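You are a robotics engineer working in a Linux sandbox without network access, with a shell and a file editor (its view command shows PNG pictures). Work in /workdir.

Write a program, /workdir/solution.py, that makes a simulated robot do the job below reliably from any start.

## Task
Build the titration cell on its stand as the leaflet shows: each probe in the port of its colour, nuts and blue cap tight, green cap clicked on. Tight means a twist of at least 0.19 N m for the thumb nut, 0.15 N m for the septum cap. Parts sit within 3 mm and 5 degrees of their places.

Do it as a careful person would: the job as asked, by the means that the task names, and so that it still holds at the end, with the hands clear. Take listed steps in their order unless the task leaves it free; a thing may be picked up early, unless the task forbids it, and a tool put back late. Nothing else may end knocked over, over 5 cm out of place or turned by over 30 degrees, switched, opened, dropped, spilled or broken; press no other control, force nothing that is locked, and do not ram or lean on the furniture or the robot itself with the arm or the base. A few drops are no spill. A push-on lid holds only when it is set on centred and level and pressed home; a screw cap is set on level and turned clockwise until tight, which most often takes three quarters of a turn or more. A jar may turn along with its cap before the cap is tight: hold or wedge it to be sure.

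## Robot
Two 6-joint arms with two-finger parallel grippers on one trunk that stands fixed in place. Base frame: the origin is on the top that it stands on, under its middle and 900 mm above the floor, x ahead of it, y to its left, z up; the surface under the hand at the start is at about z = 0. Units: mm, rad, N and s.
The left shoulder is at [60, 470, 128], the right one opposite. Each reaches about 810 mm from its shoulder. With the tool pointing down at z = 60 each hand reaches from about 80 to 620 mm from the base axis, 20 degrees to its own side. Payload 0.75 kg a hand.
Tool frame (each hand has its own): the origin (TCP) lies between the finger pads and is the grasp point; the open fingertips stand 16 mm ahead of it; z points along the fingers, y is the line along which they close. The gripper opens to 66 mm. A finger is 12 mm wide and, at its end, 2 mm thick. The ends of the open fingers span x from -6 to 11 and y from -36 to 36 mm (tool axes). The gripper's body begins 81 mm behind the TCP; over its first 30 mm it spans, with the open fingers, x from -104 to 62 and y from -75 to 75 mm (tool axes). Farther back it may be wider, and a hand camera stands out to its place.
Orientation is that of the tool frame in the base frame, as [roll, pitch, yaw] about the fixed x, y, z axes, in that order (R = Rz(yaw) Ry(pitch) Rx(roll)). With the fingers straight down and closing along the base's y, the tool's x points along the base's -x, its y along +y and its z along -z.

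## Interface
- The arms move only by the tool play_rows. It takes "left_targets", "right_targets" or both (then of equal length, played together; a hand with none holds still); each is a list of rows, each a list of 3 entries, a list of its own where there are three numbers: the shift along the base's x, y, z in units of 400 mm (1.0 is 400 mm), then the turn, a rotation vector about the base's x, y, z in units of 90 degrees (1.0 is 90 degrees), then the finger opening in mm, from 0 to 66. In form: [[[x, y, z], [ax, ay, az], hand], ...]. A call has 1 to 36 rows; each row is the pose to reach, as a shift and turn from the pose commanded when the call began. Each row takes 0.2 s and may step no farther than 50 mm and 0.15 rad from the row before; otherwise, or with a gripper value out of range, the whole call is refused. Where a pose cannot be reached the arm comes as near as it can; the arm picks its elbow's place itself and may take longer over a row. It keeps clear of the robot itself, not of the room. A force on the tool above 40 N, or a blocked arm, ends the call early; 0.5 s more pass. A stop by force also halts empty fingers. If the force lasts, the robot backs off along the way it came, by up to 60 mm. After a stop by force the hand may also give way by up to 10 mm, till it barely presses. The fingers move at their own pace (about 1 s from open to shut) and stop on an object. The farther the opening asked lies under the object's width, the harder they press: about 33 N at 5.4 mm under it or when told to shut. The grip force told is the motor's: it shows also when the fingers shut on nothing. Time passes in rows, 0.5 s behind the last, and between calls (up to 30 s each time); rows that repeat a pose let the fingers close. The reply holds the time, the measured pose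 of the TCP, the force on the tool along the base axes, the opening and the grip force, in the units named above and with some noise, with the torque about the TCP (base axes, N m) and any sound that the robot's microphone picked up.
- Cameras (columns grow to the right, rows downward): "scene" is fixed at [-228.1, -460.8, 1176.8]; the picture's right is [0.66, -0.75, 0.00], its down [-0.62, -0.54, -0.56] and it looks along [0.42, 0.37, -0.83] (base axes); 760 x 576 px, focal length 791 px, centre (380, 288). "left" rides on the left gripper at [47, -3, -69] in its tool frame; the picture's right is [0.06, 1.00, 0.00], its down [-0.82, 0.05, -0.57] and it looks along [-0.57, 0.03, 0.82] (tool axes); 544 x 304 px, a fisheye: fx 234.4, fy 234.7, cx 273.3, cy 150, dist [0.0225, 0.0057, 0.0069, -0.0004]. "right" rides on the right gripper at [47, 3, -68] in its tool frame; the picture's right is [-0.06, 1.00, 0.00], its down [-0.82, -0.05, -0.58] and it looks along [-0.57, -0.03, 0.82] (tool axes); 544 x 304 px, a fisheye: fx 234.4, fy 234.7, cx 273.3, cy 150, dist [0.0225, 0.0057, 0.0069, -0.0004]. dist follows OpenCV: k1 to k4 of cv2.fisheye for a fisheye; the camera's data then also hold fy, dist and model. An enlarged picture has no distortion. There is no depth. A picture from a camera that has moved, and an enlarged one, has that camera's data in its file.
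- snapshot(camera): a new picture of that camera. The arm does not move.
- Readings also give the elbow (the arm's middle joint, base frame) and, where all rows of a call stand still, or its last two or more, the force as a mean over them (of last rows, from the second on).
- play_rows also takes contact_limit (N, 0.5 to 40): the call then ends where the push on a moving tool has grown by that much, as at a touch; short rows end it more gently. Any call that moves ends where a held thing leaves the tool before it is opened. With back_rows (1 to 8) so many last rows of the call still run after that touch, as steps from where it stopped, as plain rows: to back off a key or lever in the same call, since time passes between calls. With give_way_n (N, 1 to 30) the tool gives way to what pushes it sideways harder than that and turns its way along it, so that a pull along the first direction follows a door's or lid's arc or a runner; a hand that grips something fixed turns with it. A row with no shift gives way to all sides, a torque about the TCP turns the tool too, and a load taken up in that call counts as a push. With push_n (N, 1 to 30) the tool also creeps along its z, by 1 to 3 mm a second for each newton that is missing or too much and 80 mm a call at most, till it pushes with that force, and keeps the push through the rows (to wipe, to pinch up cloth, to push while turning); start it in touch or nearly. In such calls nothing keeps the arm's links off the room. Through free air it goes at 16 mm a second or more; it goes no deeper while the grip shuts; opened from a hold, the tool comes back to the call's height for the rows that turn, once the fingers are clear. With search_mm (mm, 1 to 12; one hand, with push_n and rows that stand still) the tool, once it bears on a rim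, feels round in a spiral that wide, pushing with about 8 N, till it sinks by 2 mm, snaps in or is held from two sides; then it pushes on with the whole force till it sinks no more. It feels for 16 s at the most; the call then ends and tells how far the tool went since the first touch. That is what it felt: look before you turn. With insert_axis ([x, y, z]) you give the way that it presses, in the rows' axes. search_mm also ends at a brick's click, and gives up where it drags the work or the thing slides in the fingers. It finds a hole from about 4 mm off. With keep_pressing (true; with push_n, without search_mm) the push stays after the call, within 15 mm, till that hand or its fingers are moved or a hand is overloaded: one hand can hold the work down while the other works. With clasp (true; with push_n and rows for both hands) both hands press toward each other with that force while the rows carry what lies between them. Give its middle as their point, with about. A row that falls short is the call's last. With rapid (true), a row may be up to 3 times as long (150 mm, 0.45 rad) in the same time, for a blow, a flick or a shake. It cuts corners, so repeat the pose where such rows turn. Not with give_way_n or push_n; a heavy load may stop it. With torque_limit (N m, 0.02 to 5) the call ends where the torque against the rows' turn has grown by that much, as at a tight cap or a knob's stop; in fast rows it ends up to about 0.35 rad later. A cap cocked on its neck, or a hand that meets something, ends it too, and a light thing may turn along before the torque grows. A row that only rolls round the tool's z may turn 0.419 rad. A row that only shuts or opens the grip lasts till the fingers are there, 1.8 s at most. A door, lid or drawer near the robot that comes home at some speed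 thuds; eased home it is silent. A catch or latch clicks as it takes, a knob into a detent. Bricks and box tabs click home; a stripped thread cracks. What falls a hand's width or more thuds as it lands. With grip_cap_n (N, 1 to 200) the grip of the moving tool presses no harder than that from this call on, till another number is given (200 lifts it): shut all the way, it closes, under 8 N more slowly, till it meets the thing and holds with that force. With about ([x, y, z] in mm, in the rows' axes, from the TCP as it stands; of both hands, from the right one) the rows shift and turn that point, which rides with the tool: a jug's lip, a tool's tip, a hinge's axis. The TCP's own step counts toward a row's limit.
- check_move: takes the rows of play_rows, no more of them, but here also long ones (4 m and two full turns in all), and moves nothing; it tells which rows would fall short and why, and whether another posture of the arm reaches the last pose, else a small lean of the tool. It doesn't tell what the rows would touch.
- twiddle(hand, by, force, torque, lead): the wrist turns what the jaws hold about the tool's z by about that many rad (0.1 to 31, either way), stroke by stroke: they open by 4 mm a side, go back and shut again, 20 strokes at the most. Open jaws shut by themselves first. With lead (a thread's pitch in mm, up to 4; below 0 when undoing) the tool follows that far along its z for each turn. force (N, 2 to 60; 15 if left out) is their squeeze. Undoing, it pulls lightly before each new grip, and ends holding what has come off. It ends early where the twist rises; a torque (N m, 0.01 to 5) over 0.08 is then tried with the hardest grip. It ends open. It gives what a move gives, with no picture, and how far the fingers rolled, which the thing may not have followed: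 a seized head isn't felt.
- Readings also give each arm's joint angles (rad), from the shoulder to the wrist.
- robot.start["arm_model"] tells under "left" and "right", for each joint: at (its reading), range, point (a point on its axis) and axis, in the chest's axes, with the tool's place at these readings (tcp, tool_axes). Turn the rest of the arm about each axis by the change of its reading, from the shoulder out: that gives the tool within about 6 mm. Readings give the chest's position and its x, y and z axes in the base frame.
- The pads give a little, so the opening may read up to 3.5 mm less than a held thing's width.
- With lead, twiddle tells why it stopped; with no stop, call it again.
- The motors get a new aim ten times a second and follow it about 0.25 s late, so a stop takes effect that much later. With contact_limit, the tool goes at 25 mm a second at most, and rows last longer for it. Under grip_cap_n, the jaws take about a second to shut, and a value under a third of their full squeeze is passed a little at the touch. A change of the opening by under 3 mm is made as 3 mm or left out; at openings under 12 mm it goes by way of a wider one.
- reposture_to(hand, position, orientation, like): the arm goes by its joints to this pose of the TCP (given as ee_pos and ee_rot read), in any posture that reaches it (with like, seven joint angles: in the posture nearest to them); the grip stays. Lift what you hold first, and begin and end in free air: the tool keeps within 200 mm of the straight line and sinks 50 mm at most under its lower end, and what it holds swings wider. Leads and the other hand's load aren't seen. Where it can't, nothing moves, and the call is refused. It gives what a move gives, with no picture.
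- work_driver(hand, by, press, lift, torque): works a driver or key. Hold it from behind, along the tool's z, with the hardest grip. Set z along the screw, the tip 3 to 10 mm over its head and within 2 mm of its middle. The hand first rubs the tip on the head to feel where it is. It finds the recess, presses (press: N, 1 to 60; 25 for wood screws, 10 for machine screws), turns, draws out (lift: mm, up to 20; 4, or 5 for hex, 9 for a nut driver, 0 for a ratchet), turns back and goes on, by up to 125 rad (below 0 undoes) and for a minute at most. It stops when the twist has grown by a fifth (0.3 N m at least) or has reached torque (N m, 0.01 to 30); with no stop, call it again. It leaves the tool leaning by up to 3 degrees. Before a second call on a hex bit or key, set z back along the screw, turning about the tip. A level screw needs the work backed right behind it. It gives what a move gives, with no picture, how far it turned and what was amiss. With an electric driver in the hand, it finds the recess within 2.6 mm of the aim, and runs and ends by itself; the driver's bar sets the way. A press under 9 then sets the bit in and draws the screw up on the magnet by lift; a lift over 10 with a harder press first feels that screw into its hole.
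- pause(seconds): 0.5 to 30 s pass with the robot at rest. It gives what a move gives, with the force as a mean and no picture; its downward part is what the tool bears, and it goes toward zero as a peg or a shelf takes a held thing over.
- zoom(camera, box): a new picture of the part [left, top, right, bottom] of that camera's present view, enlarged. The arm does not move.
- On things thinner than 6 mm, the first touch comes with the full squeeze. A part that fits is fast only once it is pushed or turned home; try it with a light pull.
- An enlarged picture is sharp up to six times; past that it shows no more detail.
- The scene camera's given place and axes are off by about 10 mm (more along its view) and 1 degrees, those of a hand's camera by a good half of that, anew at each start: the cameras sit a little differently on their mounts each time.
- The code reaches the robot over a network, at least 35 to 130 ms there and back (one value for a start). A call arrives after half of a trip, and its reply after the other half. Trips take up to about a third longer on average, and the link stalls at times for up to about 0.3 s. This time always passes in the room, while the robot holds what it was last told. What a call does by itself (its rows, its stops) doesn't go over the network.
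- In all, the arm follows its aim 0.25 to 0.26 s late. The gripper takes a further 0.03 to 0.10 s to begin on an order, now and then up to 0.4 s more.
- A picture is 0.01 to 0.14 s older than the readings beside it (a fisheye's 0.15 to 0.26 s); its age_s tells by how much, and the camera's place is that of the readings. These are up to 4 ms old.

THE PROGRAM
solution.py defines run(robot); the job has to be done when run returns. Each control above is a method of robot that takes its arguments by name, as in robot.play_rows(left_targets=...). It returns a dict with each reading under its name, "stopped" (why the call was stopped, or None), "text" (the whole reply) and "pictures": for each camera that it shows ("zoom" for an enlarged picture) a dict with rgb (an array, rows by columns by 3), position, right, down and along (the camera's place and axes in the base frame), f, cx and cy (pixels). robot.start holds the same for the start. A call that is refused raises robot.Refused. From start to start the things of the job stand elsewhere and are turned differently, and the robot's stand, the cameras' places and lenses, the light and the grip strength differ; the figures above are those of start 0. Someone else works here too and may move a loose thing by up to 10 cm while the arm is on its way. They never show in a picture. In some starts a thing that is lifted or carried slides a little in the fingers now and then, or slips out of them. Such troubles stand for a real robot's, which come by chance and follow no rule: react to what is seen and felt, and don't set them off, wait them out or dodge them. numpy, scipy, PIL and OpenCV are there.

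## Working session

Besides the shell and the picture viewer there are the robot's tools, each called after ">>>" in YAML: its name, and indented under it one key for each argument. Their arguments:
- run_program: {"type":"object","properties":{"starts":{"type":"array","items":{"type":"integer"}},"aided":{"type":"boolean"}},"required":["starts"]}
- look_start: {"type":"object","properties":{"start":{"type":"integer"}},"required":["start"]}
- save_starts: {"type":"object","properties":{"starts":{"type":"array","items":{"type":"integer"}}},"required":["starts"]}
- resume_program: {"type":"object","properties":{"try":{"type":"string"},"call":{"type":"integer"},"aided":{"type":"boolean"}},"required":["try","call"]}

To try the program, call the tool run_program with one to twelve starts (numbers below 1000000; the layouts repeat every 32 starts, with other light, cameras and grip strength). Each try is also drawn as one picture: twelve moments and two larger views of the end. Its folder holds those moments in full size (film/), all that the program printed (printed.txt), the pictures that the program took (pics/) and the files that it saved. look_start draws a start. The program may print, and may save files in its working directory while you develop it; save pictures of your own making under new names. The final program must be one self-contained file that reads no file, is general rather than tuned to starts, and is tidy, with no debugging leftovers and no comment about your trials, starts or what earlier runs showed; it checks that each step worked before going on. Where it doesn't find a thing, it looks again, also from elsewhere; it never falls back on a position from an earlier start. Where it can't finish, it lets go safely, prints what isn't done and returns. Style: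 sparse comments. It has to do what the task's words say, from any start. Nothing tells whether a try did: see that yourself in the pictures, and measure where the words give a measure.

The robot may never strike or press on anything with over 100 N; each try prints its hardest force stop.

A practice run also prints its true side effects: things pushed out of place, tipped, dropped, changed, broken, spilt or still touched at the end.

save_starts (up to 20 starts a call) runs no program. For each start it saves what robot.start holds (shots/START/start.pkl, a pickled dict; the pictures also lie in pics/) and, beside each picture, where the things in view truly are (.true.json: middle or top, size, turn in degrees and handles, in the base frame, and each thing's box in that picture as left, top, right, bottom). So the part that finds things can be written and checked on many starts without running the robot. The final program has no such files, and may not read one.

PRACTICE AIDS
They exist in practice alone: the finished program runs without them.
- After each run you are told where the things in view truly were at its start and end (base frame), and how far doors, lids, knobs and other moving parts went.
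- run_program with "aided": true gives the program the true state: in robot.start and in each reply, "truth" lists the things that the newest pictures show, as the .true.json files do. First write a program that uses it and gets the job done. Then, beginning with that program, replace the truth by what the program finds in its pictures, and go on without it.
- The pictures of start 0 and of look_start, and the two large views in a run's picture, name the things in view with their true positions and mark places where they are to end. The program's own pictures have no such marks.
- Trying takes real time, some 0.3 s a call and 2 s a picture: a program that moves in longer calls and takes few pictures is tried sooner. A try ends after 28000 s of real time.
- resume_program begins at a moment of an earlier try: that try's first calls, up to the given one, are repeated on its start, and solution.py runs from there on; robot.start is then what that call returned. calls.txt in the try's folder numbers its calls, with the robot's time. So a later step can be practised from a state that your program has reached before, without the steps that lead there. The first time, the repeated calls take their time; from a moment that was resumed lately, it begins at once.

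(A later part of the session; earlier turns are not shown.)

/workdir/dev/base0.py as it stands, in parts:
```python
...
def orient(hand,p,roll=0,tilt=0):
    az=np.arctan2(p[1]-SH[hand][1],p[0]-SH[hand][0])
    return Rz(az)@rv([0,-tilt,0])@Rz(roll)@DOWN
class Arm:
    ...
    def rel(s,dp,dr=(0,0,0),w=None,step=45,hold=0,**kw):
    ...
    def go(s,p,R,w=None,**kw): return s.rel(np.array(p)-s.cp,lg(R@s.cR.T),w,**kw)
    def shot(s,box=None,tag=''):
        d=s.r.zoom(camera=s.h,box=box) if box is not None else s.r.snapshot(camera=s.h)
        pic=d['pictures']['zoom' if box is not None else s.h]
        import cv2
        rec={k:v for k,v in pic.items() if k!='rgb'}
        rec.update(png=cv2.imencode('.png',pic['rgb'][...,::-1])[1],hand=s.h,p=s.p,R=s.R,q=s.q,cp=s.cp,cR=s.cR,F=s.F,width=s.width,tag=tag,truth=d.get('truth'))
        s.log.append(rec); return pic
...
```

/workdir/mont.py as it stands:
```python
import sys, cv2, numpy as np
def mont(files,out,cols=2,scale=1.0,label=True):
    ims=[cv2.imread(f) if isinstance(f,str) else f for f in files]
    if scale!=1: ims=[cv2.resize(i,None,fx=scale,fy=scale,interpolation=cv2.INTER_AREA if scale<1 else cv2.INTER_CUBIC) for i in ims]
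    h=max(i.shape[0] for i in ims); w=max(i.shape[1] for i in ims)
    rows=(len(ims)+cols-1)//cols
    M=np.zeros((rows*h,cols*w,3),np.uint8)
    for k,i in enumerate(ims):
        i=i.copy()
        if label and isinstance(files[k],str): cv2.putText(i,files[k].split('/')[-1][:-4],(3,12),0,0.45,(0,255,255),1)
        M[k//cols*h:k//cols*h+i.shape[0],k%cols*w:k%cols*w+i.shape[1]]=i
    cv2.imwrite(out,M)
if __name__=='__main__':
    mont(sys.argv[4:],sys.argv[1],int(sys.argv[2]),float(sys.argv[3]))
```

```bash
cd /workdir/dev; cat > vis0.py <<'E'
import numpy as np, cv2, pickle, json
from scipy.spatial.transform import Rotation as Rot
from scipy.ndimage import map_coordinates
np.set_printoptions(suppress=True, precision=2, linewidth=170)
def rv(v): return cv2.Rodrigues(np.asarray(v,float))[0]
def lg(R): return Rot.from_matrix(R).as_rotvec()
def Rz(a): return rv([0,0,a])
def T(R=np.eye(3),p=(0,0,0)):
    M=np.eye(4); M[:3,:3]=R; M[:3,3]=p; return M
def inv(M): return T(M[:3,:3].T,-M[:3,:3].T@M[:3,3])
def ap(M,X): return np.asarray(X)@M[:3,:3].T+M[:3,3]
def unit(v): return v/np.linalg.norm(v,axis=-1,keepdims=True)
def orth(M):
    u,_,v=np.linalg.svd(M); return u@v
class Pic:
    def __init__(s,d,rgb=None):
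        s.d=d
        s.rgb=rgb if rgb is not None else cv2.imdecode(d['png'],1)[...,::-1].copy()
        s.f=d['f']; s.c=np.array([d['cx'],d['cy']])-0.5
        s.T=T(orth(np.array([d['right'],d['down'],d['along']]).T),d['position'])
        s.L=cv2.GaussianBlur(np.log(s.rgb.astype(np.float32)+12),(0,0),0.7)
    def px(s,Xc): return Xc[...,:2]/Xc[...,2:]*s.f+s.c
    def sample(s,uv):
        sh=uv.shape[:-1]; m=uv.reshape(sh[0],-1,2).astype(np.float32)
        return cv2.remap(s.L,m[...,0],m[...,1],cv2.INTER_LINEAR,borderMode=cv2.BORDER_REPLICATE).reshape(*sh,3)
def load(f):
    j=json.load(open(f[:-4]+'.json')); return Pic(j,cv2.imread(f)[...,::-1].copy())
ANY=(0,0,0)
def circle(r,z,w=ANY,n=48,o=(0,0)):
    a=np.arange(n)*2*np.pi/n; e=np.c_[np.cos(a),np.sin(a),0*a]
    return e*r+[*o,z], e@Rz(np.pi/2).T, e, np.tile(w,(n,1))
def sides(eye,a,b,r,w=ANY,n=12,only=None):
    a=np.array(a,float);b=np.array(b,float); t=unit(b-a); P=a+np.outer((np.arange(n)+.5)/n,b-a)
    v=eye-a; v=v-t*(v@t); d=np.linalg.norm(v); v/=d; u=np.cross(t,v); k=min(r/d,.99); out=[]
    for sg in (1,-1):
        e=v*k+sg*u*np.sqrt(1-k*k)
        if only is not None and e@only<0: continue
        out.append((P+r*e,np.tile(t,(n,1)),np.tile(e,(n,1)),np.tile(w,(n,1))))
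    return join(out)
def join(L): return tuple(np.vstack(x) for x in zip(*L))
def hit_tube(eye,X,ri,ro,z0,z1,o=(0,0),eps=0.3):
    D=eye-X; dz=np.where(abs(D[:,2])<1e-9,1e-9,D[:,2]); a=(z0+eps-X[:,2])/dz; b=(z1-eps-X[:,2])/dz
    lo=np.maximum(np.minimum(a,b),0); hi=np.minimum(np.maximum(a,b),1)
    P=X[:,:2]-o; d=D[:,:2]; t=np.clip(-(P*d).sum(1)/((d*d).sum(1)+1e-9),lo,hi)
    r=lambda t: np.linalg.norm(P+d*t[:,None],axis=1)
    return (hi>lo)&(r(t)<ro-eps)&(np.maximum(r(lo),r(hi))>ri+eps)
def project(pic,Tco,E):
    X,t,e,w=E; Xc=ap(Tco,X); uv=pic.px(Xc); tt=unit(pic.px(ap(Tco,X+0.05*t))-uv); n=np.c_[tt[:,1],-tt[:,0]]
    n*=np.where(((pic.px(ap(Tco,X+0.05*e))-uv)*n).sum(1)<0,-1,1)[:,None]
    return uv,n,Xc
def response(pic,uv,n,w,rng,step=0.5):
    s=np.arange(-rng-1,rng+1.01,step); k=int(round(1/step))
    tt=np.c_[-n[:,1],n[:,0]]
    P=sum(pic.sample(uv[:,None]+n[:,None]*s[None,:,None]+o*tt[:,None]) for o in (-1.5,0,1.5))/3
    G=P[:,:-2*k]-P[:,2*k:]
    r=np.where((w==0).all(1)[:,None],np.linalg.norm(G,axis=2)/1.7,(G*w[:,None]).sum(2))
    return s[k:-k],r
def find_edges(pic,uv,n,w,rng,thr=0.03):
    s,r=response(pic,uv,n,w,rng+.5)
    pk=(r[:,1:-1]>=r[:,:-2])&(r[:,1:-1]>r[:,2:])
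    sc=np.where(pk,r[:,1:-1]*np.exp(-.5*(s[1:-1]/rng)**2),-1); i=sc.argmax(1)+1; k=np.arange(len(i))
    a,b,c=r[k,i-1],r[k,i],r[k,i+1]
    d=s[i]+.5*np.clip(.5*(a-c)/np.minimum(a-2*b+c,-1e-9),-1,1)
    return d,(sc.max(1)>0)&(b>thr),b
def draw(pic,uv,img=None,col=(0,255,0),k=1):
    if img is None: img=cv2.resize(pic.rgb[...,::-1],None,fx=k,fy=k,interpolation=cv2.INTER_CUBIC)
    for u in uv:
        if np.all(abs(u)<5000): cv2.circle(img,tuple(int(x) for x in np.round(((u+.5)*k-.5)*16)),10,col,-1,cv2.LINE_AA,4)
    return img
E
cat > c1.py <<'E'
from vis0 import *
import sys
sys.path.insert(0,'..')
from mont import mont
BEIGE=np.array([1,0.5,-1.5])
def stand(eye,g):
    zt,zr,ro,ri,rr,rho,hx,hy,rod=g
    L=[circle(ro,zr,-BEIGE*.5-.3),circle(ri,zr,BEIGE*.5+.3)]
    X,t,e,w=L[0]; L[0]=tuple(x[((eye-X)*e).sum(1)<0] for x in L[0])
    X,t,e,w=L[1]; L[1]=tuple(x[((eye-X)*e).sum(1)>0] for x in L[1])
    for a in np.radians([90,210,330]):
        o=rr*np.array([np.cos(a),np.sin(a)])
        L.append(sides(eye,[*o,50],[*o,134],rod,n=14))
        c=circle(3,153,n=10,o=o); L.append(c)
    for k,(a,b) in enumerate([(hx,hy),(hy,hx)]*2):
        R=Rz(k*np.pi/2); out=R@[1,0,0]
        if eye@out<a: L.append(sides(eye,R@[a-rho,-b+10,zt-rho],R@[a-rho,b-10,zt-rho],rho,BEIGE,20,only=out))
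    return join(L)
G0=[34,40,46,39.6,65,3,80,85,3.5]
def fmask(pic):
    m=(pic.rgb.max(2)<70).astype(np.uint8); return m
def fit(pic,Tco,g,mask,coarse=True):
    def vis(Tco):
        E=stand(inv(Tco)[:3,3],g); uv,n,Xc=project(pic,Tco,E)
        ok=(uv>3).all(1)&(uv<540).all(1)&(Xc[:,2]>10); i=np.clip(uv,0,543).astype(int); ok&=mask[i[:,1],i[:,0]]==0
        return tuple(x[ok] for x in E),uv[ok],n[ok],Xc[ok],ok
    if coarse:
        E,uv,n,Xc,_=vis(Tco); k=(E[3]!=0).any(1)
        if k.sum()<20: return None
        gy,gx=np.gradient(cv2.GaussianBlur(pic.L@BEIGE.astype(np.float32),(0,0),2.5))
        best=[]
        for rx in np.radians(np.arange(-7,7.1,.5)):
          for ry in np.radians(np.arange(-7,7.1,.5)):
            u=pic.px(Xc[k]@rv([rx,ry,0]).T); i=np.clip(u,0,543).astype(int)
            r=-(gx[i[:,1],i[:,0]]*n[k,0]+gy[i[:,1],i[:,0]]*n[k,1])*np.sign(E[3][k]@BEIGE)
            best.append((np.clip(r,-.02,.02).sum(),rx,ry))
        _,rx,ry=max(best); Tco=T(rv([rx,ry,0]))@Tco
    for rng in ([12,8,6,4,3,2,2,1.5] if coarse else [2,1.5,1.5]):
        E,uv,n,Xc,vi=vis(Tco)
        if len(uv)<30: return None
        d,ok,b=find_edges(pic,uv,n,E[3],rng)
        if rng>5: ok&=(E[3]!=0).any(1)
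        J=np.stack([((pic.px(Xc+dx)-uv)*n).sum(1)/1e-3 for dx in [np.cross(e*1e-3,Xc) for e in np.eye(3)]+list(np.eye(3)*1e-3)],1)
        x=np.zeros(6)
        for _ in range(5):
            r=d-J@x; w=ok/(1+(r/(rng*.3))**2)
            H=J.T@(J*w[:,None])+np.diag([1e3]*3+[.02]*3); x=np.linalg.solve(H,J.T@(w*d))
        Tco=T(rv(x[:3]),x[3:])@Tco
    Jg=[]
    for k in range(len(g)):
        g2=np.array(g,float); g2[k]+=1e-3; E2=stand(inv(Tco)[:3,3],g2); E1=stand(inv(Tco)[:3,3],g)
        if len(E2[0])!=len(vi) or len(E1[0])!=len(vi): Jg=None;break
        Jg.append(((pic.px(ap(Tco,E2[0][vi]))-pic.px(ap(Tco,E1[0][vi])))*n).sum(1)/1e-3)
    return dict(T=Tco,uv=uv,ok=ok&(abs(r)<.7),H=H,r=r,w=w,J=J,Jg=None if Jg is None else np.array(Jg).T,d=d)
if __name__=='__main__':
    data=[]
    for s in [1,6,7,10]:
        D=pickle.load(open(f'../runs/005_start{s}/log.pkl','rb')); th=D['start']['truth'][0]
        Tw=T(Rz(np.radians(th['yaw'])),[*th['centre'][:2],0])
        pics=[Pic(r) for r in D['log']]
        mask=cv2.dilate((np.mean([fmask(p) for p in pics],0)>.8).astype(np.uint8),np.ones((7,7)))
        for p in pics:
            F=fit(p,inv(p.T)@Tw,G0,mask)
            if F: data.append(dict(s=s,pic=p,Tw=Tw,F=F,mask=mask))
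    g=np.array(G0,float)
    for it in range(4):
        A=np.diag([10,0.01,.01,.01,.01,.01,1e6,1e6,.01]);b=np.zeros(9)
        for e in data:
            F=e['F']
            if F['Jg'] is None or F['ok'].mean()<.45: continue
            J,Jg,w=F['J'],F['Jg'],F['w']; K=np.linalg.solve(F['H'],J.T@(Jg*w[:,None])); Jr=Jg-J@K
            A+=Jr.T@(Jr*w[:,None]); b+=Jr.T@(w*F['r'])
        g+=np.linalg.solve(A,b)*1.3
        for e in data: e['F']=fit(e['pic'],e['F']['T'],g,e['mask'],False) or e['F']
        print(g,np.mean([e['F']['ok'].mean() for e in data]))
    print(np.array([e['F']['ok'].mean() for e in data]))
    ims=[draw(e['pic'],e['F']['uv'][~e['F']['ok']],draw(e['pic'],e['F']['uv'][e['F']['ok']]),(0,0,255)) for e in data[::20]]
    mont(ims,'../tmp/a.png',3)
    pickle.dump([dict(s=e['s'],rec={k:v for k,v in e['pic'].d.items() if k!='png'},Tread=e['pic'].T,Tw=e['Tw'],Tco=e['F']['T'],H=e['F']['H'],ok=e['F']['ok'].mean()) for e in data],open('c1.pkl','wb'))
E
time python3 c1.py
```

```text
[34.06 39.41 46.39 39.34 64.85  3.69 80.   85.    3.38] 0.4270939262624688
[34.14 39.32 46.59 39.21 64.81  4.04 80.   85.    3.27] 0.43994342916021495
[34.22 39.26 46.68 39.08 64.78  4.32 80.   85.    3.12] 0.4518231497569842
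[34.32 39.51 46.72 38.99 64.81  4.31 80.   85.    2.99] 0.46503499241328483
[0.86 0.6  0.42 0.42 0.86 0.73 0.39 0.75 0.38 0.32 0.8  0.49 0.83 0.79 0.57 0.42 0.44 0.28 0.8  0.5  0.7  0.28 0.4  0.37 0.52 0.85 0.68 0.61 0.43 0.46 0.38 0.5  0.39
 0.41 0.37 0.36 0.32 0.42 0.31 0.33 0.38 0.67 0.55 0.51 0.36 0.38 0.48 0.32 0.47 0.37 0.33 0.33 0.56 0.39 0.64 0.37 0.33 0.33 0.36 0.56 0.4  0.43 0.44 0.61 0.52 0.31
 0.26 0.47 0.47 0.37 0.32 0.52 0.39 0.44 0.36 0.39 0.38 0.46 0.49 0.48 0.42 0.38 0.53 0.42 0.42 0.47 0.48 0.35 0.39 0.45 0.42 0.44 0.58 0.43 0.47 0.47 0.54 0.35 0.4
 0.34 0.36 0.51 0.44 0.45 0.41 0.5  0.43 0.62 0.46 0.38 0.4  0.47 0.43 0.47 0.49 0.43 0.56 0.35 0.46 0.43]
real	0m26.464s
user	0m23.809s
sys	0m0.903s
```

View /workdir/tmp/a.png

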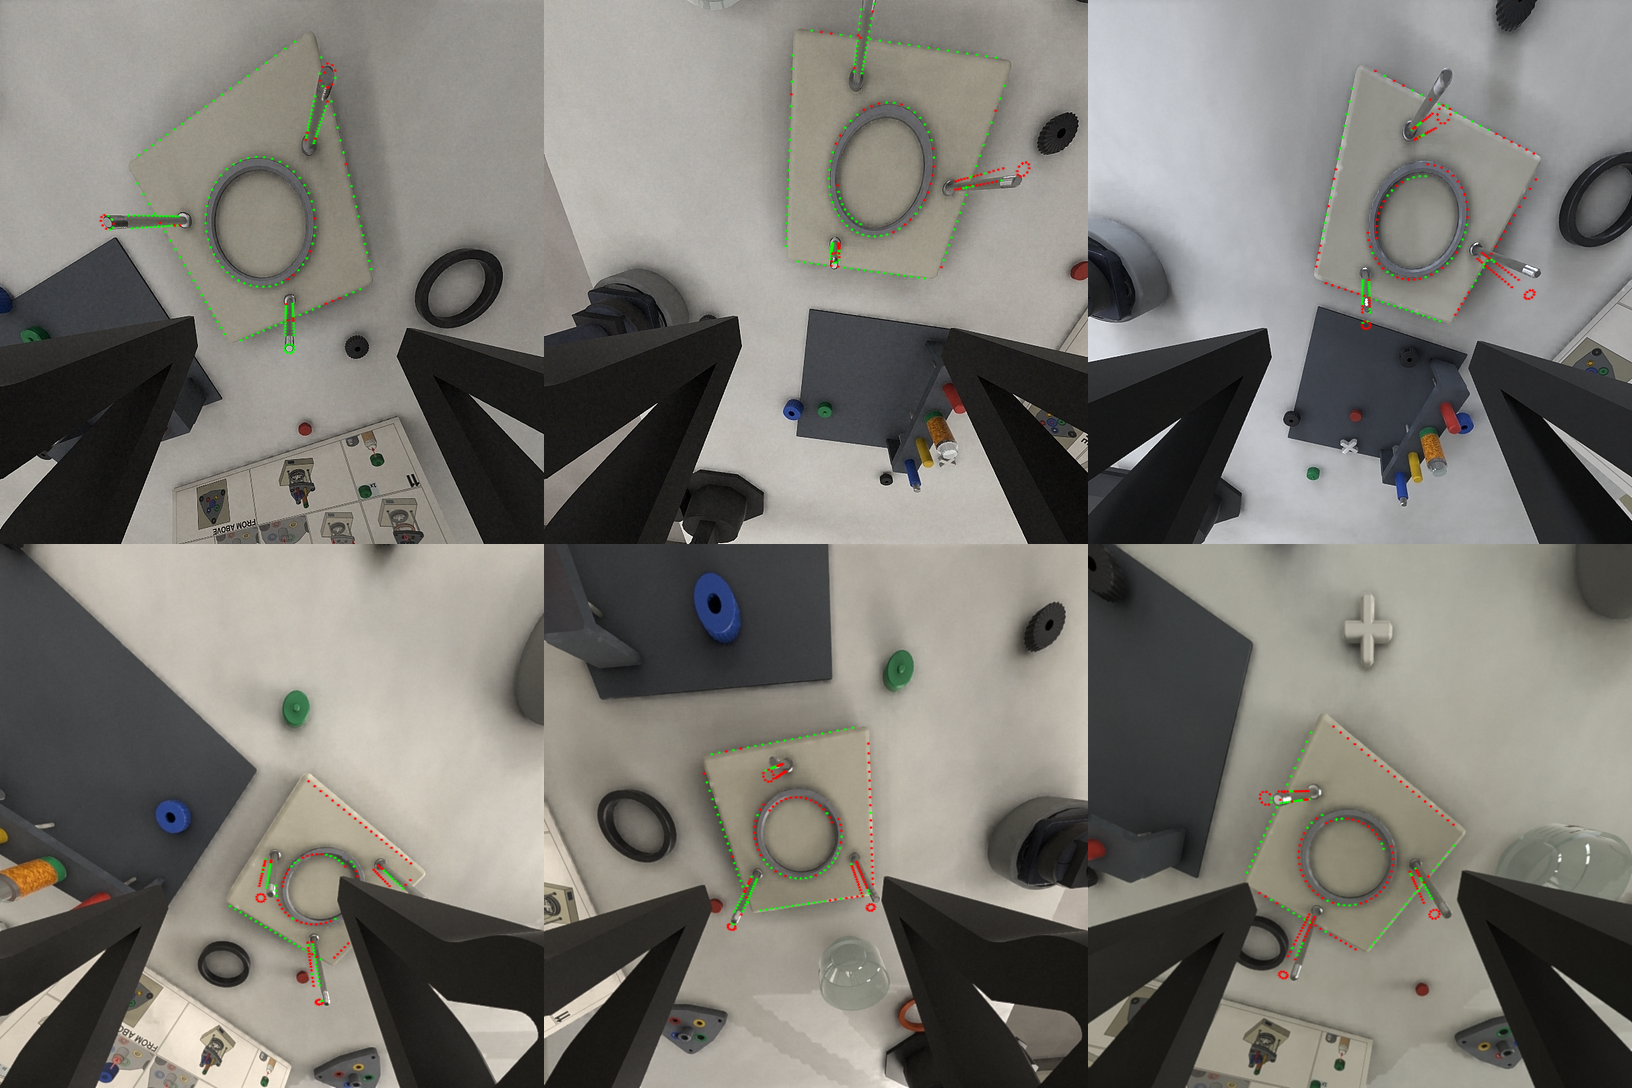

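```bash
cd /workdir/dev; cat > c2.py <<'E'
from vis0 import *
D=pickle.load(open('c1.pkl','rb'))
for e in D:
    if e['ok']<.6: continue
    r=e['rec']; Tt=T(r['R'],r['p']); Tc=e['Tw']@inv(e['Tco']); M=inv(Tt)@e['Tread']; Ttrue=Tc@inv(M)
    print(e['s'],'%.2f'%e['ok'],r['q'][[0,1,3,4,5,6]],'dp',Ttrue[:3,3]-r['p'],'dR world',np.degrees(lg(Ttrue[:3,:3]@r['R'].T)),'tool',np.degrees(lg(r['R'].T@Ttrue[:3,:3])))
print(M)
E
python3 c2.py
```

```text
1 0.86 [0.82 0.05 1.47 0.01 1.63 0.29] dp [  2.95 -12.55  -9.39] dR world [-1.84  1.87  4.59] tool [ 2.59  0.65 -4.57]
1 0.60 [ 1.09  0.23  1.2   0.01  1.74 -1.3 ] dp [-25.83  -8.44 -13.1 ] dR world [-0.21 -0.72  4.43] tool [-0.67  0.24 -4.43]
1 0.86 [ 0.78  0.04  1.31  0.01  1.81 -0.47] dp [ -7.41 -14.13 -11.04] dR world [-2.02  1.36  4.28] tool [ 1.95 -1.56 -4.25]
1 0.73 [0.95 0.   1.6  0.01 1.54 0.61] dp [  5.88 -11.74  -9.81] dR world [-1.42  2.65  5.04] tool [ 2.27  2.01 -5.02]
1 0.75 [ 0.83 -0.19  1.78 -0.01  1.55  1.41] dp [  4.09  -0.66 -11.56] dR world [-2.55  1.03  5.03] tool [ 1.52  2.25 -5.05]
1 0.80 [ 1.07  0.05  1.36  0.02  1.74 -0.32] dp [ -6.15 -12.32  -9.21] dR world [-1.42  2.58  4.36] tool [ 2.8  -1.01 -4.34]
1 0.83 [ 0.93 -0.14  1.53  0.01  1.7   0.23] dp [  2.26 -14.78  -9.95] dR world [-1.78  2.66  4.23] tool [ 2.84  0.79 -4.41]
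1 0.79 [ 1.02  0.03  1.53  0.01  1.59 -1.3 ] dp [-16.08  -4.49  -8.85] dR world [-1.76  1.95  4.77] tool [ 0.19 -2.71 -4.72]
1 0.80 [1.01 0.18 1.28 0.01 1.78 0.45] dp [  3.41  -9.62 -10.67] dR world [-1.78  2.26  4.4 ] tool [ 3.14  1.12 -4.06]
1 0.70 [ 1.07  0.18  1.13  0.02  1.84 -0.48] dp [ -7.78 -18.99 -11.85] dR world [0.27 2.27 4.06] tool [ 2.28  0.22 -4.06]
1 0.85 [0.75 0.19 1.16 0.01 1.81 0.13] dp [  0.61 -12.54  -9.25] dR world [-1.87  1.29  4.1 ] tool [ 2.35 -0.08 -4.05]
1 0.68 [ 1.03  0.29  0.95  0.02  1.92 -0.34] dp [ -5.29 -16.99 -12.15] dR world [-0.21  2.3   3.58] tool [ 2.32  0.18 -3.57]
1 0.61 [ 1.06  0.4   0.86  0.02  2.07 -0.98] dp [-21.98  -8.56 -11.84] dR world [-0.52 -0.61  3.73] tool [-0.45 -0.81 -3.71]
6 0.67 [ 1.05 -0.13  1.65  0.    1.62  0.98] dp [  2.   -13.35 -11.05] dR world [ 0.21 -1.51  3.27] tool [-0.3  -1.5  -3.27]
6 0.64 [ 0.98  0.25  1.14  0.02  1.83 -0.37] dp [ -1.32 -12.45 -13.41] dR world [-0.16 -1.53  2.53] tool [-1.28 -0.61 -2.6 ]
7 0.61 [ 0.85  0.34  1.03  0.01  1.67 -1.74] dp [ -8.16 -10.17   6.99] dR world [-2.68  0.81 -1.47] tool [-2.72  0.87  1.38]
10 0.62 [ 1.24  0.32  1.02 -0.01  1.83  1.51] dp [  6.73 -15.86 -14.11] dR world [-1.42  2.57 -3.16] tool [2.06 2.18 3.1 ]
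[[ -0.06  -0.82  -0.57  45.78]
 [  1.    -0.05  -0.03   2.83]
 [ -0.    -0.57   0.82 -68.32]
 [  0.     0.     0.     1.  ]]
```

```bash
cd /workdir/dev; cat >> vis0.py <<'E'
SH={'left':np.array([60,470,128.]),'right':np.array([60,-470,128.])}
SG={'left':np.array([-1,1,1,-1,1,-1.]),'right':np.ones(6)}
def myq(hand,q): return np.array(q)[[0,1,3,4,5,6]]*SG[hand]
AX=np.array([[0,0,1],[0,1,0],[0,1,0],[0,0,1],[0,1,0],[0,0,1.]])
OFF=np.array([[0,0,0],[0,0,0],[59.55,0,300],[0,0,200],[0,0,100],[0,0,199.8]])
def chain(hand,q):
    M=T(p=SH[hand]); out=[]
    for a,o,x in zip(AX,OFF,q):
        M=M@T(rv(a*x),o); out.append(M)
    return out
def fk(hand,q): return chain(hand,q)[-1]
def xf(x): return T(rv(x[:3]),x[3:6])
E
cat > c3.py <<'E'
from c1 import *
g=np.array([34.3,39.5,46.5,39.2,65,4,80,85,3.2])
def campose(rec,Tread,x):
    h=rec['hand']; q=myq(h,rec['q']); C=chain(h,q); Tt=T(rec['R'],rec['p'])
    u=np.array([np.cos(q[0]),np.sin(q[0]),0]); re,rw,rt=[(C[i][:3,3]-SH[h])@u for i in (2,4,5)]
    dq=x[:6].copy(); dq[1]+=x[12]*(rw-400)/400; dq[2]+=x[13]*(rw-re-290)/300; dq[4]+=x[14]*(rt-rw)/200
    return fk(h,q+dq)@inv(C[-1])@Tt@xf(x[6:12])@inv(Tt)@Tread
sig=np.r_[[.03]*6,[.012]*3,[6]*3,[.02]*3,.3,.3,.005]
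def Tco(p,Tw,x): return inv(campose(p.d,p.T,x))@Tw@T(Rz(x[17]),[x[15],x[16],0])
def tw(M): return np.r_[lg(M[:3,:3]),M[:3,3]]
out=[]
for s in map(int,sys.argv[1:]):
    D=pickle.load(open(f'../runs/005_start{s}/log.pkl','rb')); th=D['start']['truth'][0]
    Tw=T(Rz(np.radians(th['yaw'])),[*th['centre'][:2],0])
    pics=[Pic(r) for r in D['log']]
    mask=cv2.dilate((np.mean([fmask(p) for p in pics],0)>.8).astype(np.uint8),np.ones((7,7)))
    x=np.zeros(18)
    for rng in [40,30,25,20,15,10,8,6,4,3,3,2,2]:
        Js=[];ds=[]
        for p in pics:
            M=Tco(p,Tw,x); E=stand(inv(M)[:3,3],g); uv,n,Xc=project(p,M,E)
            ok=(uv>3).all(1)&(uv<540).all(1)&(Xc[:,2]>10); i=np.clip(uv,0,543).astype(int); ok&=mask[i[:,1],i[:,0]]==0
            if rng>10: ok&=(E[3]!=0).any(1)
            if ok.sum()<10: continue
            uv,n,Xc,w=uv[ok],n[ok],Xc[ok],E[3][ok]
            d,ok,b=find_edges(p,uv,n,w,rng)
            J=np.stack([((p.px(Xc+dx)-uv)*n).sum(1)/1e-3 for dx in [np.cross(e*1e-3,Xc) for e in np.eye(3)]+list(np.eye(3)*1e-3)],1)
            K=np.array([tw(Tco(p,Tw,x+e*sig*1e-3)@inv(M))/1e-3 for e in np.eye(18)]).T
            Js.append((J@K)[ok]); ds.append(d[ok])
        J=np.vstack(Js); d=np.concatenate(ds); dx=np.zeros(18)
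        for _ in range(6):
            r=d-J@dx; w=1/(1+(r/(rng*.3))**2)/(rng*2)**2
            dx=np.linalg.solve(J.T@(J*w[:,None])+np.eye(18),J.T@(w*d)-x/sig)
        x+=dx*sig
    print(s,'med',np.median(abs(r)),'b',np.degrees(x[:6]),'mount',np.degrees(x[6:9]),x[9:12],'sag',np.degrees(x[12:15]),x[15:])
    for p in pics:
        M=Tco(p,Tw,x); F=fit(p,M,g,mask,False)
        if F is None: continue
        for _ in range(3): F=fit(p,F['T'],g,mask,False) or F
        out.append(dict(s=s,rec={k:v for k,v in p.d.items() if k!='png'},Tread=p.T,Tw=Tw,Tco=F['T'],H=F['H'],ok=F['ok'].mean(),x=x,pred=M,F=F,pic=p,mask=mask))
for it in range(6):
    A=np.diag([10,0.01,.01,.01,.01,.01,1e6,1e6,.01]);b=np.zeros(9)
    for e in out:
        F=e['F']
        if F['Jg'] is None or F['ok'].mean()<.6: continue
        J,Jg,w=F['J'],F['Jg'],F['w']; K=np.linalg.solve(F['H'],J.T@(Jg*w[:,None])); Jr=Jg-J@K
        A+=Jr.T@(Jr*w[:,None]); b+=Jr.T@(w*F['r'])
    g+=np.linalg.solve(A,b)*1.3
    for e in out: e['F']=fit(e['pic'],e['F']['T'],g,e['mask'],False) or e['F']; e['Tco']=e['F']['T']; e['ok']=e['F']['ok'].mean(); e['H']=e['F']['H']
    print(g,np.mean([e['F']['ok'].mean() for e in out]))
ims=[draw(e['pic'],e['F']['uv'][~e['F']['ok']],draw(e['pic'],e['F']['uv'][e['F']['ok']]),(0,0,255)) for e in out[::20]]
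mont(ims,'../tmp/a.png',3)
pickle.dump([{k:v for k,v in e.items() if k not in('pic','F','mask')} for e in out],open('c3.pkl','wb'))
for e in out[::4]:
    A=inv(e['pred']);B=inv(e['Tco']); M=inv(T(e['rec']['R'],e['rec']['p']))@e['Tread']; A=e['Tw']@A@inv(M);B=e['Tw']@B@inv(M)
    print(e['s'],'%.2f'%e['ok'],B[:3,3]-A[:3,3],np.degrees(lg(B[:3,:3]@A[:3,:3].T)))
E
time python3 c3.py 1 6 7 10
```

```text
1 med 0.44723013876461637 b [ 1.16 -0.33  0.45 -2.91 -0.35 -2.92] mount [-0.19  0.18 -0.48] [-10.68  -7.19  10.72] sag [ 0.59 -0.26  0.48] [ 0.03  0.05 -0.  ]
6 med 0.6001906079638125 b [-0.82  0.14 -0.06  0.69 -1.28 -2.42] mount [-0.38  0.39 -0.4 ] [-6.54 -3.26 12.13] sag [ 0.4  -0.36  0.4 ] [-0.    0.08 -0.01]
7 med 0.7374024235053969 b [-1.09  0.68 -0.4   0.48  2.28  0.81] mount [-0.25  0.36  0.12] [-2.18  7.75 -5.61] sag [-0.69  0.   -0.24] [ 0.08  0.07 -0.  ]
10 med 0.6894970210681899 b [-1.68  0.74 -0.13  2.83  2.22  3.1 ] mount [ 0.5  -0.16  0.49] [-8.07  1.2   5.41] sag [-0.62 -0.22 -0.59] [ 0.04 -0.1  -0.01]
[34.37 41.33 46.56 38.95 65.44  3.05 80.   85.    2.93] 0.6816886761220041
[34.49 42.02 46.61 38.91 65.63  2.64 80.   85.    2.85] 0.697437498815417
[34.59 42.43 46.64 38.88 65.77  2.25 80.   85.    2.84] 0.7038501814204542
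[34.68 42.69 46.67 38.87 65.84  2.01 80.   85.    2.84] 0.7062878262629496
[34.81 42.92 46.69 38.86 65.88  1.87 80.   85.    2.84] 0.7066757528520856
[34.95 43.13 46.7  38.86 65.9   1.78 80.   85.    2.84] 0.7066276852845381
1 0.88 [-0.48  0.98  3.68] [-0.22 -0.19  0.02]
1 0.90 [-1.03  2.38  1.71] [-0.55 -0.21  0.23]
1 0.89 [-0.46  0.66  2.71] [-0.21 -0.1   0.12]
1 0.86 [-0.4   1.43  1.72] [-0.45 -0.12 -0.07]
1 0.90 [-1.26  1.34  0.94] [-0.45 -0.37  0.05]
1 0.83 [-0.56  1.13  3.46] [-0.29 -0.13  0.05]
1 0.84 [-0.07  1.81  3.01] [-0.36  0.02  0.05]
1 0.85 [-0.35  1.27  1.02] [-0.39 -0.11  0.02]
6 0.75 [-0.95  0.78  1.85] [-0.26 -0.16  0.15]
6 0.56 [-1.53  1.3   3.12] [-0.16 -0.28  0.24]
6 0.61 [-0.67  1.44  2.45] [-0.48 -0.16 -0.01]
6 0.60 [-0.32  1.02  2.46] [-0.29 -0.11  0.06]
6 0.68 [-0.42  0.72  2.85] [-0.05 -0.04  0.  ]
6 0.67 [-0.75  0.47  1.48] [-0.23 -0.18  0.07]
6 0.69 [-0.01  2.17  0.76] [-0.47  0.12  0.18]
7 0.59 [-3.29 -4.62 -5.33] [ 1.57 -1.25  0.19]
7 0.64 [ 1.52 -1.95 -1.55] [0.86 0.42 0.09]
7 0.62 [ 0.69 -0.24  3.98] [-0.11  0.42  0.19]
7 0.53 [ 0.2  -1.55  1.34] [ 0.59 -0.03 -0.33]
7 0.54 [-1.55  0.13  1.41] [-0.07 -0.23 -0.22]
7 0.56 [-0.08 -2.84  1.31] [ 0.69  0.08 -0.33]
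7 0.68 [-0.38 -3.17  1.45] [ 0.68 -0.12  0.02]
7 0.56 [ 0.32 -1.84 -1.02] [ 0.92  0.04 -0.23]
10 0.74 [ 0.82 -2.77  3.97] [0.47 0.31 0.31]
10 0.71 [ 0.15 -1.24  3.79] [0.29 0.22 0.05]
10 0.70 [ 0.55 -1.88  4.02] [0.46 0.31 0.25]
10 0.81 [ 0.08 -2.66  3.21] [0.56 0.11 0.11]
10 0.71 [-1.96 -2.79 -4.06] [ 1.5  -1.05  0.12]
10 0.70 [-1.08 -1.92  1.36] [ 0.75 -0.34 -0.08]
10 0.64 [ 0.34 -1.8   3.75] [0.47 0.13 0.2 ]
real	0m45.607s
user	0m47.236s
sys	0m0.725s
```

```bash
cd /workdir/dev; cat > e2.py <<'E'
import cv2
def run(robot):
    L=Arm(robot,'left');R=Arm(robot,'right'); sc=robot.start['pictures']['scene']; log=[]
    Rc=np.array([sc['right'],sc['down'],sc['along']])
    def zoom(P,size,tag,**kw):
        c=Rc@(np.array(P)-sc['position']); u=c[:2]/c[2]*sc['f']+[sc['cx'],sc['cy']]; h=max(48,size/2/c[2]*sc['f'])
        box=[float(x) for x in (max(0,u[0]-h),max(0,u[1]-h),min(760,u[0]+h),min(576,u[1]+h))]
        try: pic=robot.zoom(camera='scene',box=box)['pictures']['zoom']
        except robot.Refused as e: print(tag,e); return
        rec={k:v for k,v in pic.items() if k!='rgb'}; rec.update(png=cv2.imencode('.png',pic['rgb'][...,::-1])[1],tag=tag,**kw); log.append(rec)
    for a in (L,R):
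        p=a.cp.copy(); p[2]=300; a.go(p,a.cR)
        p=SH[a.h]+[200,200*(1 if a.h=='left' else -1),170]; a.go(p,orient(a.h,p))
    for t in robot.start['truth']:
        zoom(t['centre'],max(t['size'])*1.3,t['name'],truth=t)
    for a in (L,R):
        p=SH[a.h]+[330,0,-30]; p0=p+[0,0,150]
        a.go(p0,orient(a.h,p0,0,0.0))
        for w in (66,50,30,15,0):
            a.rel([0,0,0],w=w,hold=3); a.shot([100,0,444,150],'f'); a.shot([170,60,375,200],'fz')
        a.rel([0,0,0],w=66,hold=3)
        if a is L: p=SH[a.h]+[200,200,170]; a.go(p,orient(a.h,p))
    a=R
    p=np.array([300,-250,260.])
    v=p-sc['position']; v/=np.linalg.norm(v)
    z=np.array([0,0,-1.]); z-=v*(v@z); z/=np.linalg.norm(z)
    if v[2]>-0.8:
      for k,Rr in enumerate([np.c_[np.cross(v,z),v,z],np.c_[v,np.cross(z,v),z]]):
        c=[Rr,Rr@np.diag([-1,-1,1])]; Rr=min(c,key=lambda m:np.linalg.norm(lg(m@orient('right',p).T)))
        a.go(p,Rr,hold=2)
        for w in (66,0):
            a.rel([0,0,0],w=w,hold=3)
            zoom(a.p-a.R[:,2]*90,300,'grip',p=a.p,R=a.R,width=a.width); zoom(a.p-a.R[:,2]*25,100,'gripz',p=a.p,R=a.R,width=a.width)
    pickle.dump(dict(scene=log,left=L.log,right=R.log,start={k:v for k,v in robot.start.items() if k!='pictures'}),open('log.pkl','wb'))
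E
cat base0.py e2.py > ../solution.py
```

```text
(no output)
```

>>> run_program:
  starts: [5,6,14,18]
  aided: true

```text
start 5: the program ran to its end; ended at 60 s after 69 calls; force stops 0; side effects: none; picture: runs/006_start5/film.png
truly, at the start (base frame, mm): cell stirrer stand middle [293.0, 146.0, 77.0], turned -87.0 degrees; centring ring middle [280.0, 344.0, 8.0], turned -81.0 degrees; glass titration cell middle [123.0, 221.0, 41.0], turned -66.0 degrees; stirring cross middle [65.0, 62.0, 6.0], turned 173.0 degrees; seal ring middle [250.0, 463.0, 6.0], turned 99.0 degrees; cell head middle [470.0, 571.0, 16.0], turned -36.0 degrees; rubber septum middle [117.0, 48.0, 7.0], turned -113.0 degrees; drying tube middle [420.0, -70.0, 101.0], turned -90.0 degrees; platinum electrode middle [420.0, -170.0, 67.0], turned -90.0 degrees; dosing tip middle [420.0, -120.0, 63.0], turned -90.0 degrees; drain tube middle [420.0, -20.0, 63.0], turned -90.0 degrees; thumb nut middle [601.0, -118.0, 9.0], turned 89.0 degrees; thumb nut middle [463.0, -63.0, 9.0], turned 113.0 degrees; thumb nut middle [377.0, -198.0, 13.0], turned -93.0 degrees; septum cap middle [309.0, -289.0, 11.0], turned -33.0 degrees; vent cap middle [450.0, 162.0, 10.0], turned 99.0 degrees
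truly, at the end (base frame, mm): cell stirrer stand middle [293.0, 146.0, 77.0], turned -87.0 degrees; centring ring middle [280.0, 344.0, 8.0], turned -81.0 degrees; glass titration cell middle [123.0, 221.0, 41.0], turned -66.0 degrees; stirring cross middle [65.0, 62.0, 6.0], turned 173.0 degrees; seal ring middle [250.0, 463.0, 6.0], turned 99.0 degrees; cell head middle [470.0, 571.0, 16.0], turned -36.0 degrees; rubber septum middle [117.0, 48.0, 7.0], turned -113.0 degrees; drying tube middle [420.0, -70.0, 101.0], turned -90.0 degrees; platinum electrode middle [420.0, -170.0, 67.0], turned -90.0 degrees; dosing tip middle [420.0, -120.0, 63.0], turned -90.0 degrees; drain tube middle [420.0, -20.0, 63.0], turned -90.0 degrees; thumb nut middle [601.0, -118.0, 9.0], turned 89.0 degrees; thumb nut middle [463.0, -63.0, 9.0], turned 113.0 degrees; thumb nut middle [377.0, -198.0, 13.0], turned -93.0 degrees; septum cap middle [309.0, -289.0, 11.0], turned -33.0 degrees; vent cap middle [450.0, 162.0, 10.0], turned 99.0 degrees

start 6: the program ran to its end; ended at 54 s after 69 calls; force stops 0; side effects: none; picture: runs/006_start6/film.png
truly, at the start (base frame, mm): cell stirrer stand middle [305.0, 150.0, 77.0], turned -90.0 degrees; centring ring middle [486.0, 228.0, 8.0], turned 145.0 degrees; glass titration cell middle [172.0, 347.0, 41.0], turned 89.0 degrees; stirring cross middle [341.0, -199.0, 10.0], turned 69.0 degrees; seal ring middle [281.0, 564.0, 6.0], turned -20.0 degrees; cell head middle [454.0, 439.0, 16.0], turned -85.0 degrees; rubber septum middle [329.0, -122.0, 11.0], turned -134.0 degrees; drying tube middle [420.0, -70.0, 101.0], turned -90.0 degrees; platinum electrode middle [420.0, -170.0, 67.0], turned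 -90.0 degrees; dosing tip middle [420.0, -120.0, 63.0], turned -90.0 degrees; drain tube middle [420.0, -20.0, 63.0], turned -90.0 degrees; thumb nut middle [320.0, 302.0, 9.0], turned -142.0 degrees; thumb nut middle [231.0, -160.0, 13.0], turned 73.0 degrees; thumb nut middle [367.0, 4.0, 13.0], turned 34.0 degrees; septum cap middle [507.0, -85.0, 11.0], turned 49.0 degrees; vent cap middle [296.0, -302.0, 10.0], turned -118.0 degrees
truly, at the end (base frame, mm): cell stirrer stand middle [305.0, 150.0, 77.0], turned -90.0 degrees; centring ring middle [486.0, 228.0, 8.0], turned 145.0 degrees; glass titration cell middle [172.0, 347.0, 41.0], turned 89.0 degrees; stirring cross middle [341.0, -199.0, 10.0], turned 69.0 degrees; seal ring middle [281.0, 564.0, 6.0], turned -20.0 degrees; cell head middle [454.0, 439.0, 16.0], turned -85.0 degrees; rubber septum middle [329.0, -122.0, 11.0], turned -134.0 degrees; drying tube middle [420.0, -70.0, 101.0], turned -90.0 degrees; platinum electrode middle [420.0, -170.0, 67.0], turned -90.0 degrees; dosing tip middle [420.0, -120.0, 63.0], turned -90.0 degrees; drain tube middle [420.0, -20.0, 63.0], turned -90.0 degrees; thumb nut middle [320.0, 302.0, 9.0], turned -142.0 degrees; thumb nut middle [231.0, -160.0, 13.0], turned 73.0 degrees; thumb nut middle [367.0, 4.0, 13.0], turned 34.0 degrees; vent cap middle [296.0, -302.0, 10.0], turned -118.0 degrees; probe holder middle [340.0, -95.0, 37.0], turned -90.0 degrees

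start 14: the program ran to its end; ended at 40 s after 55 calls; force stops 0; side effects: none; picture: runs/006_start14/film.png
truly, at the start (base frame, mm): cell stirrer stand middle [321.0, 176.0, 77.0], turned -68.0 degrees; centring ring middle [437.0, 347.0, 8.0], turned -90.0 degrees; glass titration cell middle [101.0, 228.0, 41.0], turned 155.0 degrees; stirring cross middle [505.0, -5.0, 6.0], turned -17.0 degrees; seal ring middle [251.0, 469.0, 6.0], turned 71.0 degrees; cell head middle [425.0, 501.0, 16.0], turned -101.0 degrees; rubber septum middle [507.0, -217.0, 7.0], turned -33.0 degrees; drying tube middle [420.0, -70.0, 101.0], turned -90.0 degrees; platinum electrode middle [420.0, -170.0, 67.0], turned -90.0 degrees; dosing tip middle [420.0, -120.0, 63.0], turned -90.0 degrees; drain tube middle [420.0, -20.0, 63.0], turned -90.0 degrees; thumb nut middle [460.0, 76.0, 9.0], turned -7.0 degrees; thumb nut middle [410.0, 41.0, 9.0], turned 175.0 degrees; thumb nut middle [195.0, -128.0, 9.0], turned 3.0 degrees; septum cap middle [174.0, 7.0, 11.0], turned 161.0 degrees; vent cap middle [403.0, -263.0, 10.0], turned -137.0 degrees
truly, at the end (base frame, mm): cell stirrer stand middle [321.0, 176.0, 77.0], turned -68.0 degrees; centring ring middle [437.0, 347.0, 8.0], turned -90.0 degrees; glass titration cell middle [101.0, 228.0, 41.0], turned 155.0 degrees; stirring cross middle [505.0, -5.0, 6.0], turned -17.0 degrees; seal ring middle [251.0, 469.0, 6.0], turned 71.0 degrees; cell head middle [425.0, 501.0, 16.0], turned -101.0 degrees; rubber septum middle [507.0, -217.0, 7.0], turned -33.0 degrees; drying tube middle [420.0, -70.0, 101.0], turned -90.0 degrees; platinum electrode middle [420.0, -170.0, 67.0], turned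 -90.0 degrees; dosing tip middle [420.0, -120.0, 63.0], turned -90.0 degrees; drain tube middle [420.0, -20.0, 63.0], turned -90.0 degrees; thumb nut middle [460.0, 76.0, 9.0], turned -7.0 degrees; thumb nut middle [410.0, 41.0, 9.0], turned 175.0 degrees; thumb nut middle [195.0, -128.0, 9.0], turned 3.0 degrees; septum cap middle [174.0, 7.0, 11.0], turned 161.0 degrees; vent cap middle [403.0, -263.0, 10.0], turned -137.0 degrees

start 18: the program ran to its end; ended at 58 s after 69 calls; force stops 0; side effects: none; picture: runs/006_start18/film.png
truly, at the start (base frame, mm): cell stirrer stand middle [220.0, 151.0, 77.0], turned -93.0 degrees; centring ring middle [419.0, 231.0, 8.0], turned 74.0 degrees; glass titration cell middle [268.0, 328.0, 41.0], turned 58.0 degrees; stirring cross middle [19.0, -86.0, 6.0], turned 88.0 degrees; seal ring middle [234.0, 527.0, 6.0], turned -9.0 degrees; cell head middle [528.0, 464.0, 16.0], turned -136.0 degrees; drying tube middle [370.0, -70.0, 101.0], turned -90.0 degrees; platinum electrode middle [370.0, -170.0, 67.0], turned -90.0 degrees; dosing tip middle [370.0, -120.0, 63.0], turned -90.0 degrees; drain tube middle [370.0, -20.0, 63.0], turned -90.0 degrees; thumb nut middle [402.0, 124.0, 9.0], turned -10.0 degrees; thumb nut middle [98.0, -72.0, 9.0], turned -58.0 degrees; thumb nut middle [101.0, -205.0, 9.0], turned 151.0 degrees; septum cap middle [304.0, -143.0, 15.0], turned -116.0 degrees; vent cap middle [238.0, -192.0, 14.0], turned -27.0 degrees; probe holder middle [290.0, -95.0, 37.0], turned -90.0 degrees
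truly, at the end (base frame, mm): cell stirrer stand middle [220.0, 151.0, 77.0], turned -93.0 degrees; centring ring middle [419.0, 231.0, 8.0], turned 74.0 degrees; glass titration cell middle [268.0, 328.0, 41.0], turned 58.0 degrees; stirring cross middle [19.0, -86.0, 6.0], turned 88.0 degrees; seal ring middle [234.0, 527.0, 6.0], turned -9.0 degrees; cell head middle [528.0, 464.0, 16.0], turned -136.0 degrees; drying tube middle [370.0, -70.0, 101.0], turned -90.0 degrees; platinum electrode middle [370.0, -170.0, 67.0], turned -90.0 degrees; dosing tip middle [370.0, -120.0, 63.0], turned -90.0 degrees; drain tube middle [370.0, -20.0, 63.0], turned -90.0 degrees; thumb nut middle [402.0, 124.0, 9.0], turned -10.0 degrees; thumb nut middle [98.0, -72.0, 9.0], turned -58.0 degrees; thumb nut middle [101.0, -205.0, 9.0], turned 151.0 degrees; septum cap middle [304.0, -143.0, 15.0], turned -116.0 degrees; vent cap middle [238.0, -192.0, 14.0], turned -27.0 degrees; probe holder middle [290.0, -95.0, 37.0], turned -90.0 degrees
```

```bash
cd /workdir/dev; cat > v1.py <<'E'
from vis0 import *
import sys; sys.path.insert(0,'..')
from mont import mont
def bright(i):
    return np.clip(255*(i/255.)**0.65,0,255).astype(np.uint8)
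for s,o in ((5,'a'),(18,'b')):
    D=pickle.load(open(f'../runs/006_start{s}/log.pkl','rb'))
    ims=[]
    for r in D['scene']:
        if r['tag'].startswith('grip') or r['tag'] in('probe holder',): continue
        p=Pic(r); t=r['truth']; c=p.px(ap(inv(p.T),t['centre'])); d=np.linalg.norm(p.T[:3,3]-t['centre'])
        h=int(max(t['size'])*.7*p.f/d)+25
        M=np.array([[200/h,0,200-c[0]*200/h],[0,200/h,200-c[1]*200/h]])
        ims.append(bright(cv2.warpAffine(p.rgb[...,::-1],M,(400,400),flags=cv2.INTER_CUBIC)))
    mont(ims,f'../tmp/{o}.png',4)
ims=[]
for s in (5,18):
    D=pickle.load(open(f'../runs/006_start{s}/log.pkl','rb'))
    ims+=[bright(bright(Pic(r).rgb[...,::-1])) for r in D['scene'] if r['tag'].startswith('grip')]
mont([ims[i] for i in (0,1,4,5,6,7)],'../tmp/c.png',2)
E
python3 v1.py
```

```text
(no output)
```

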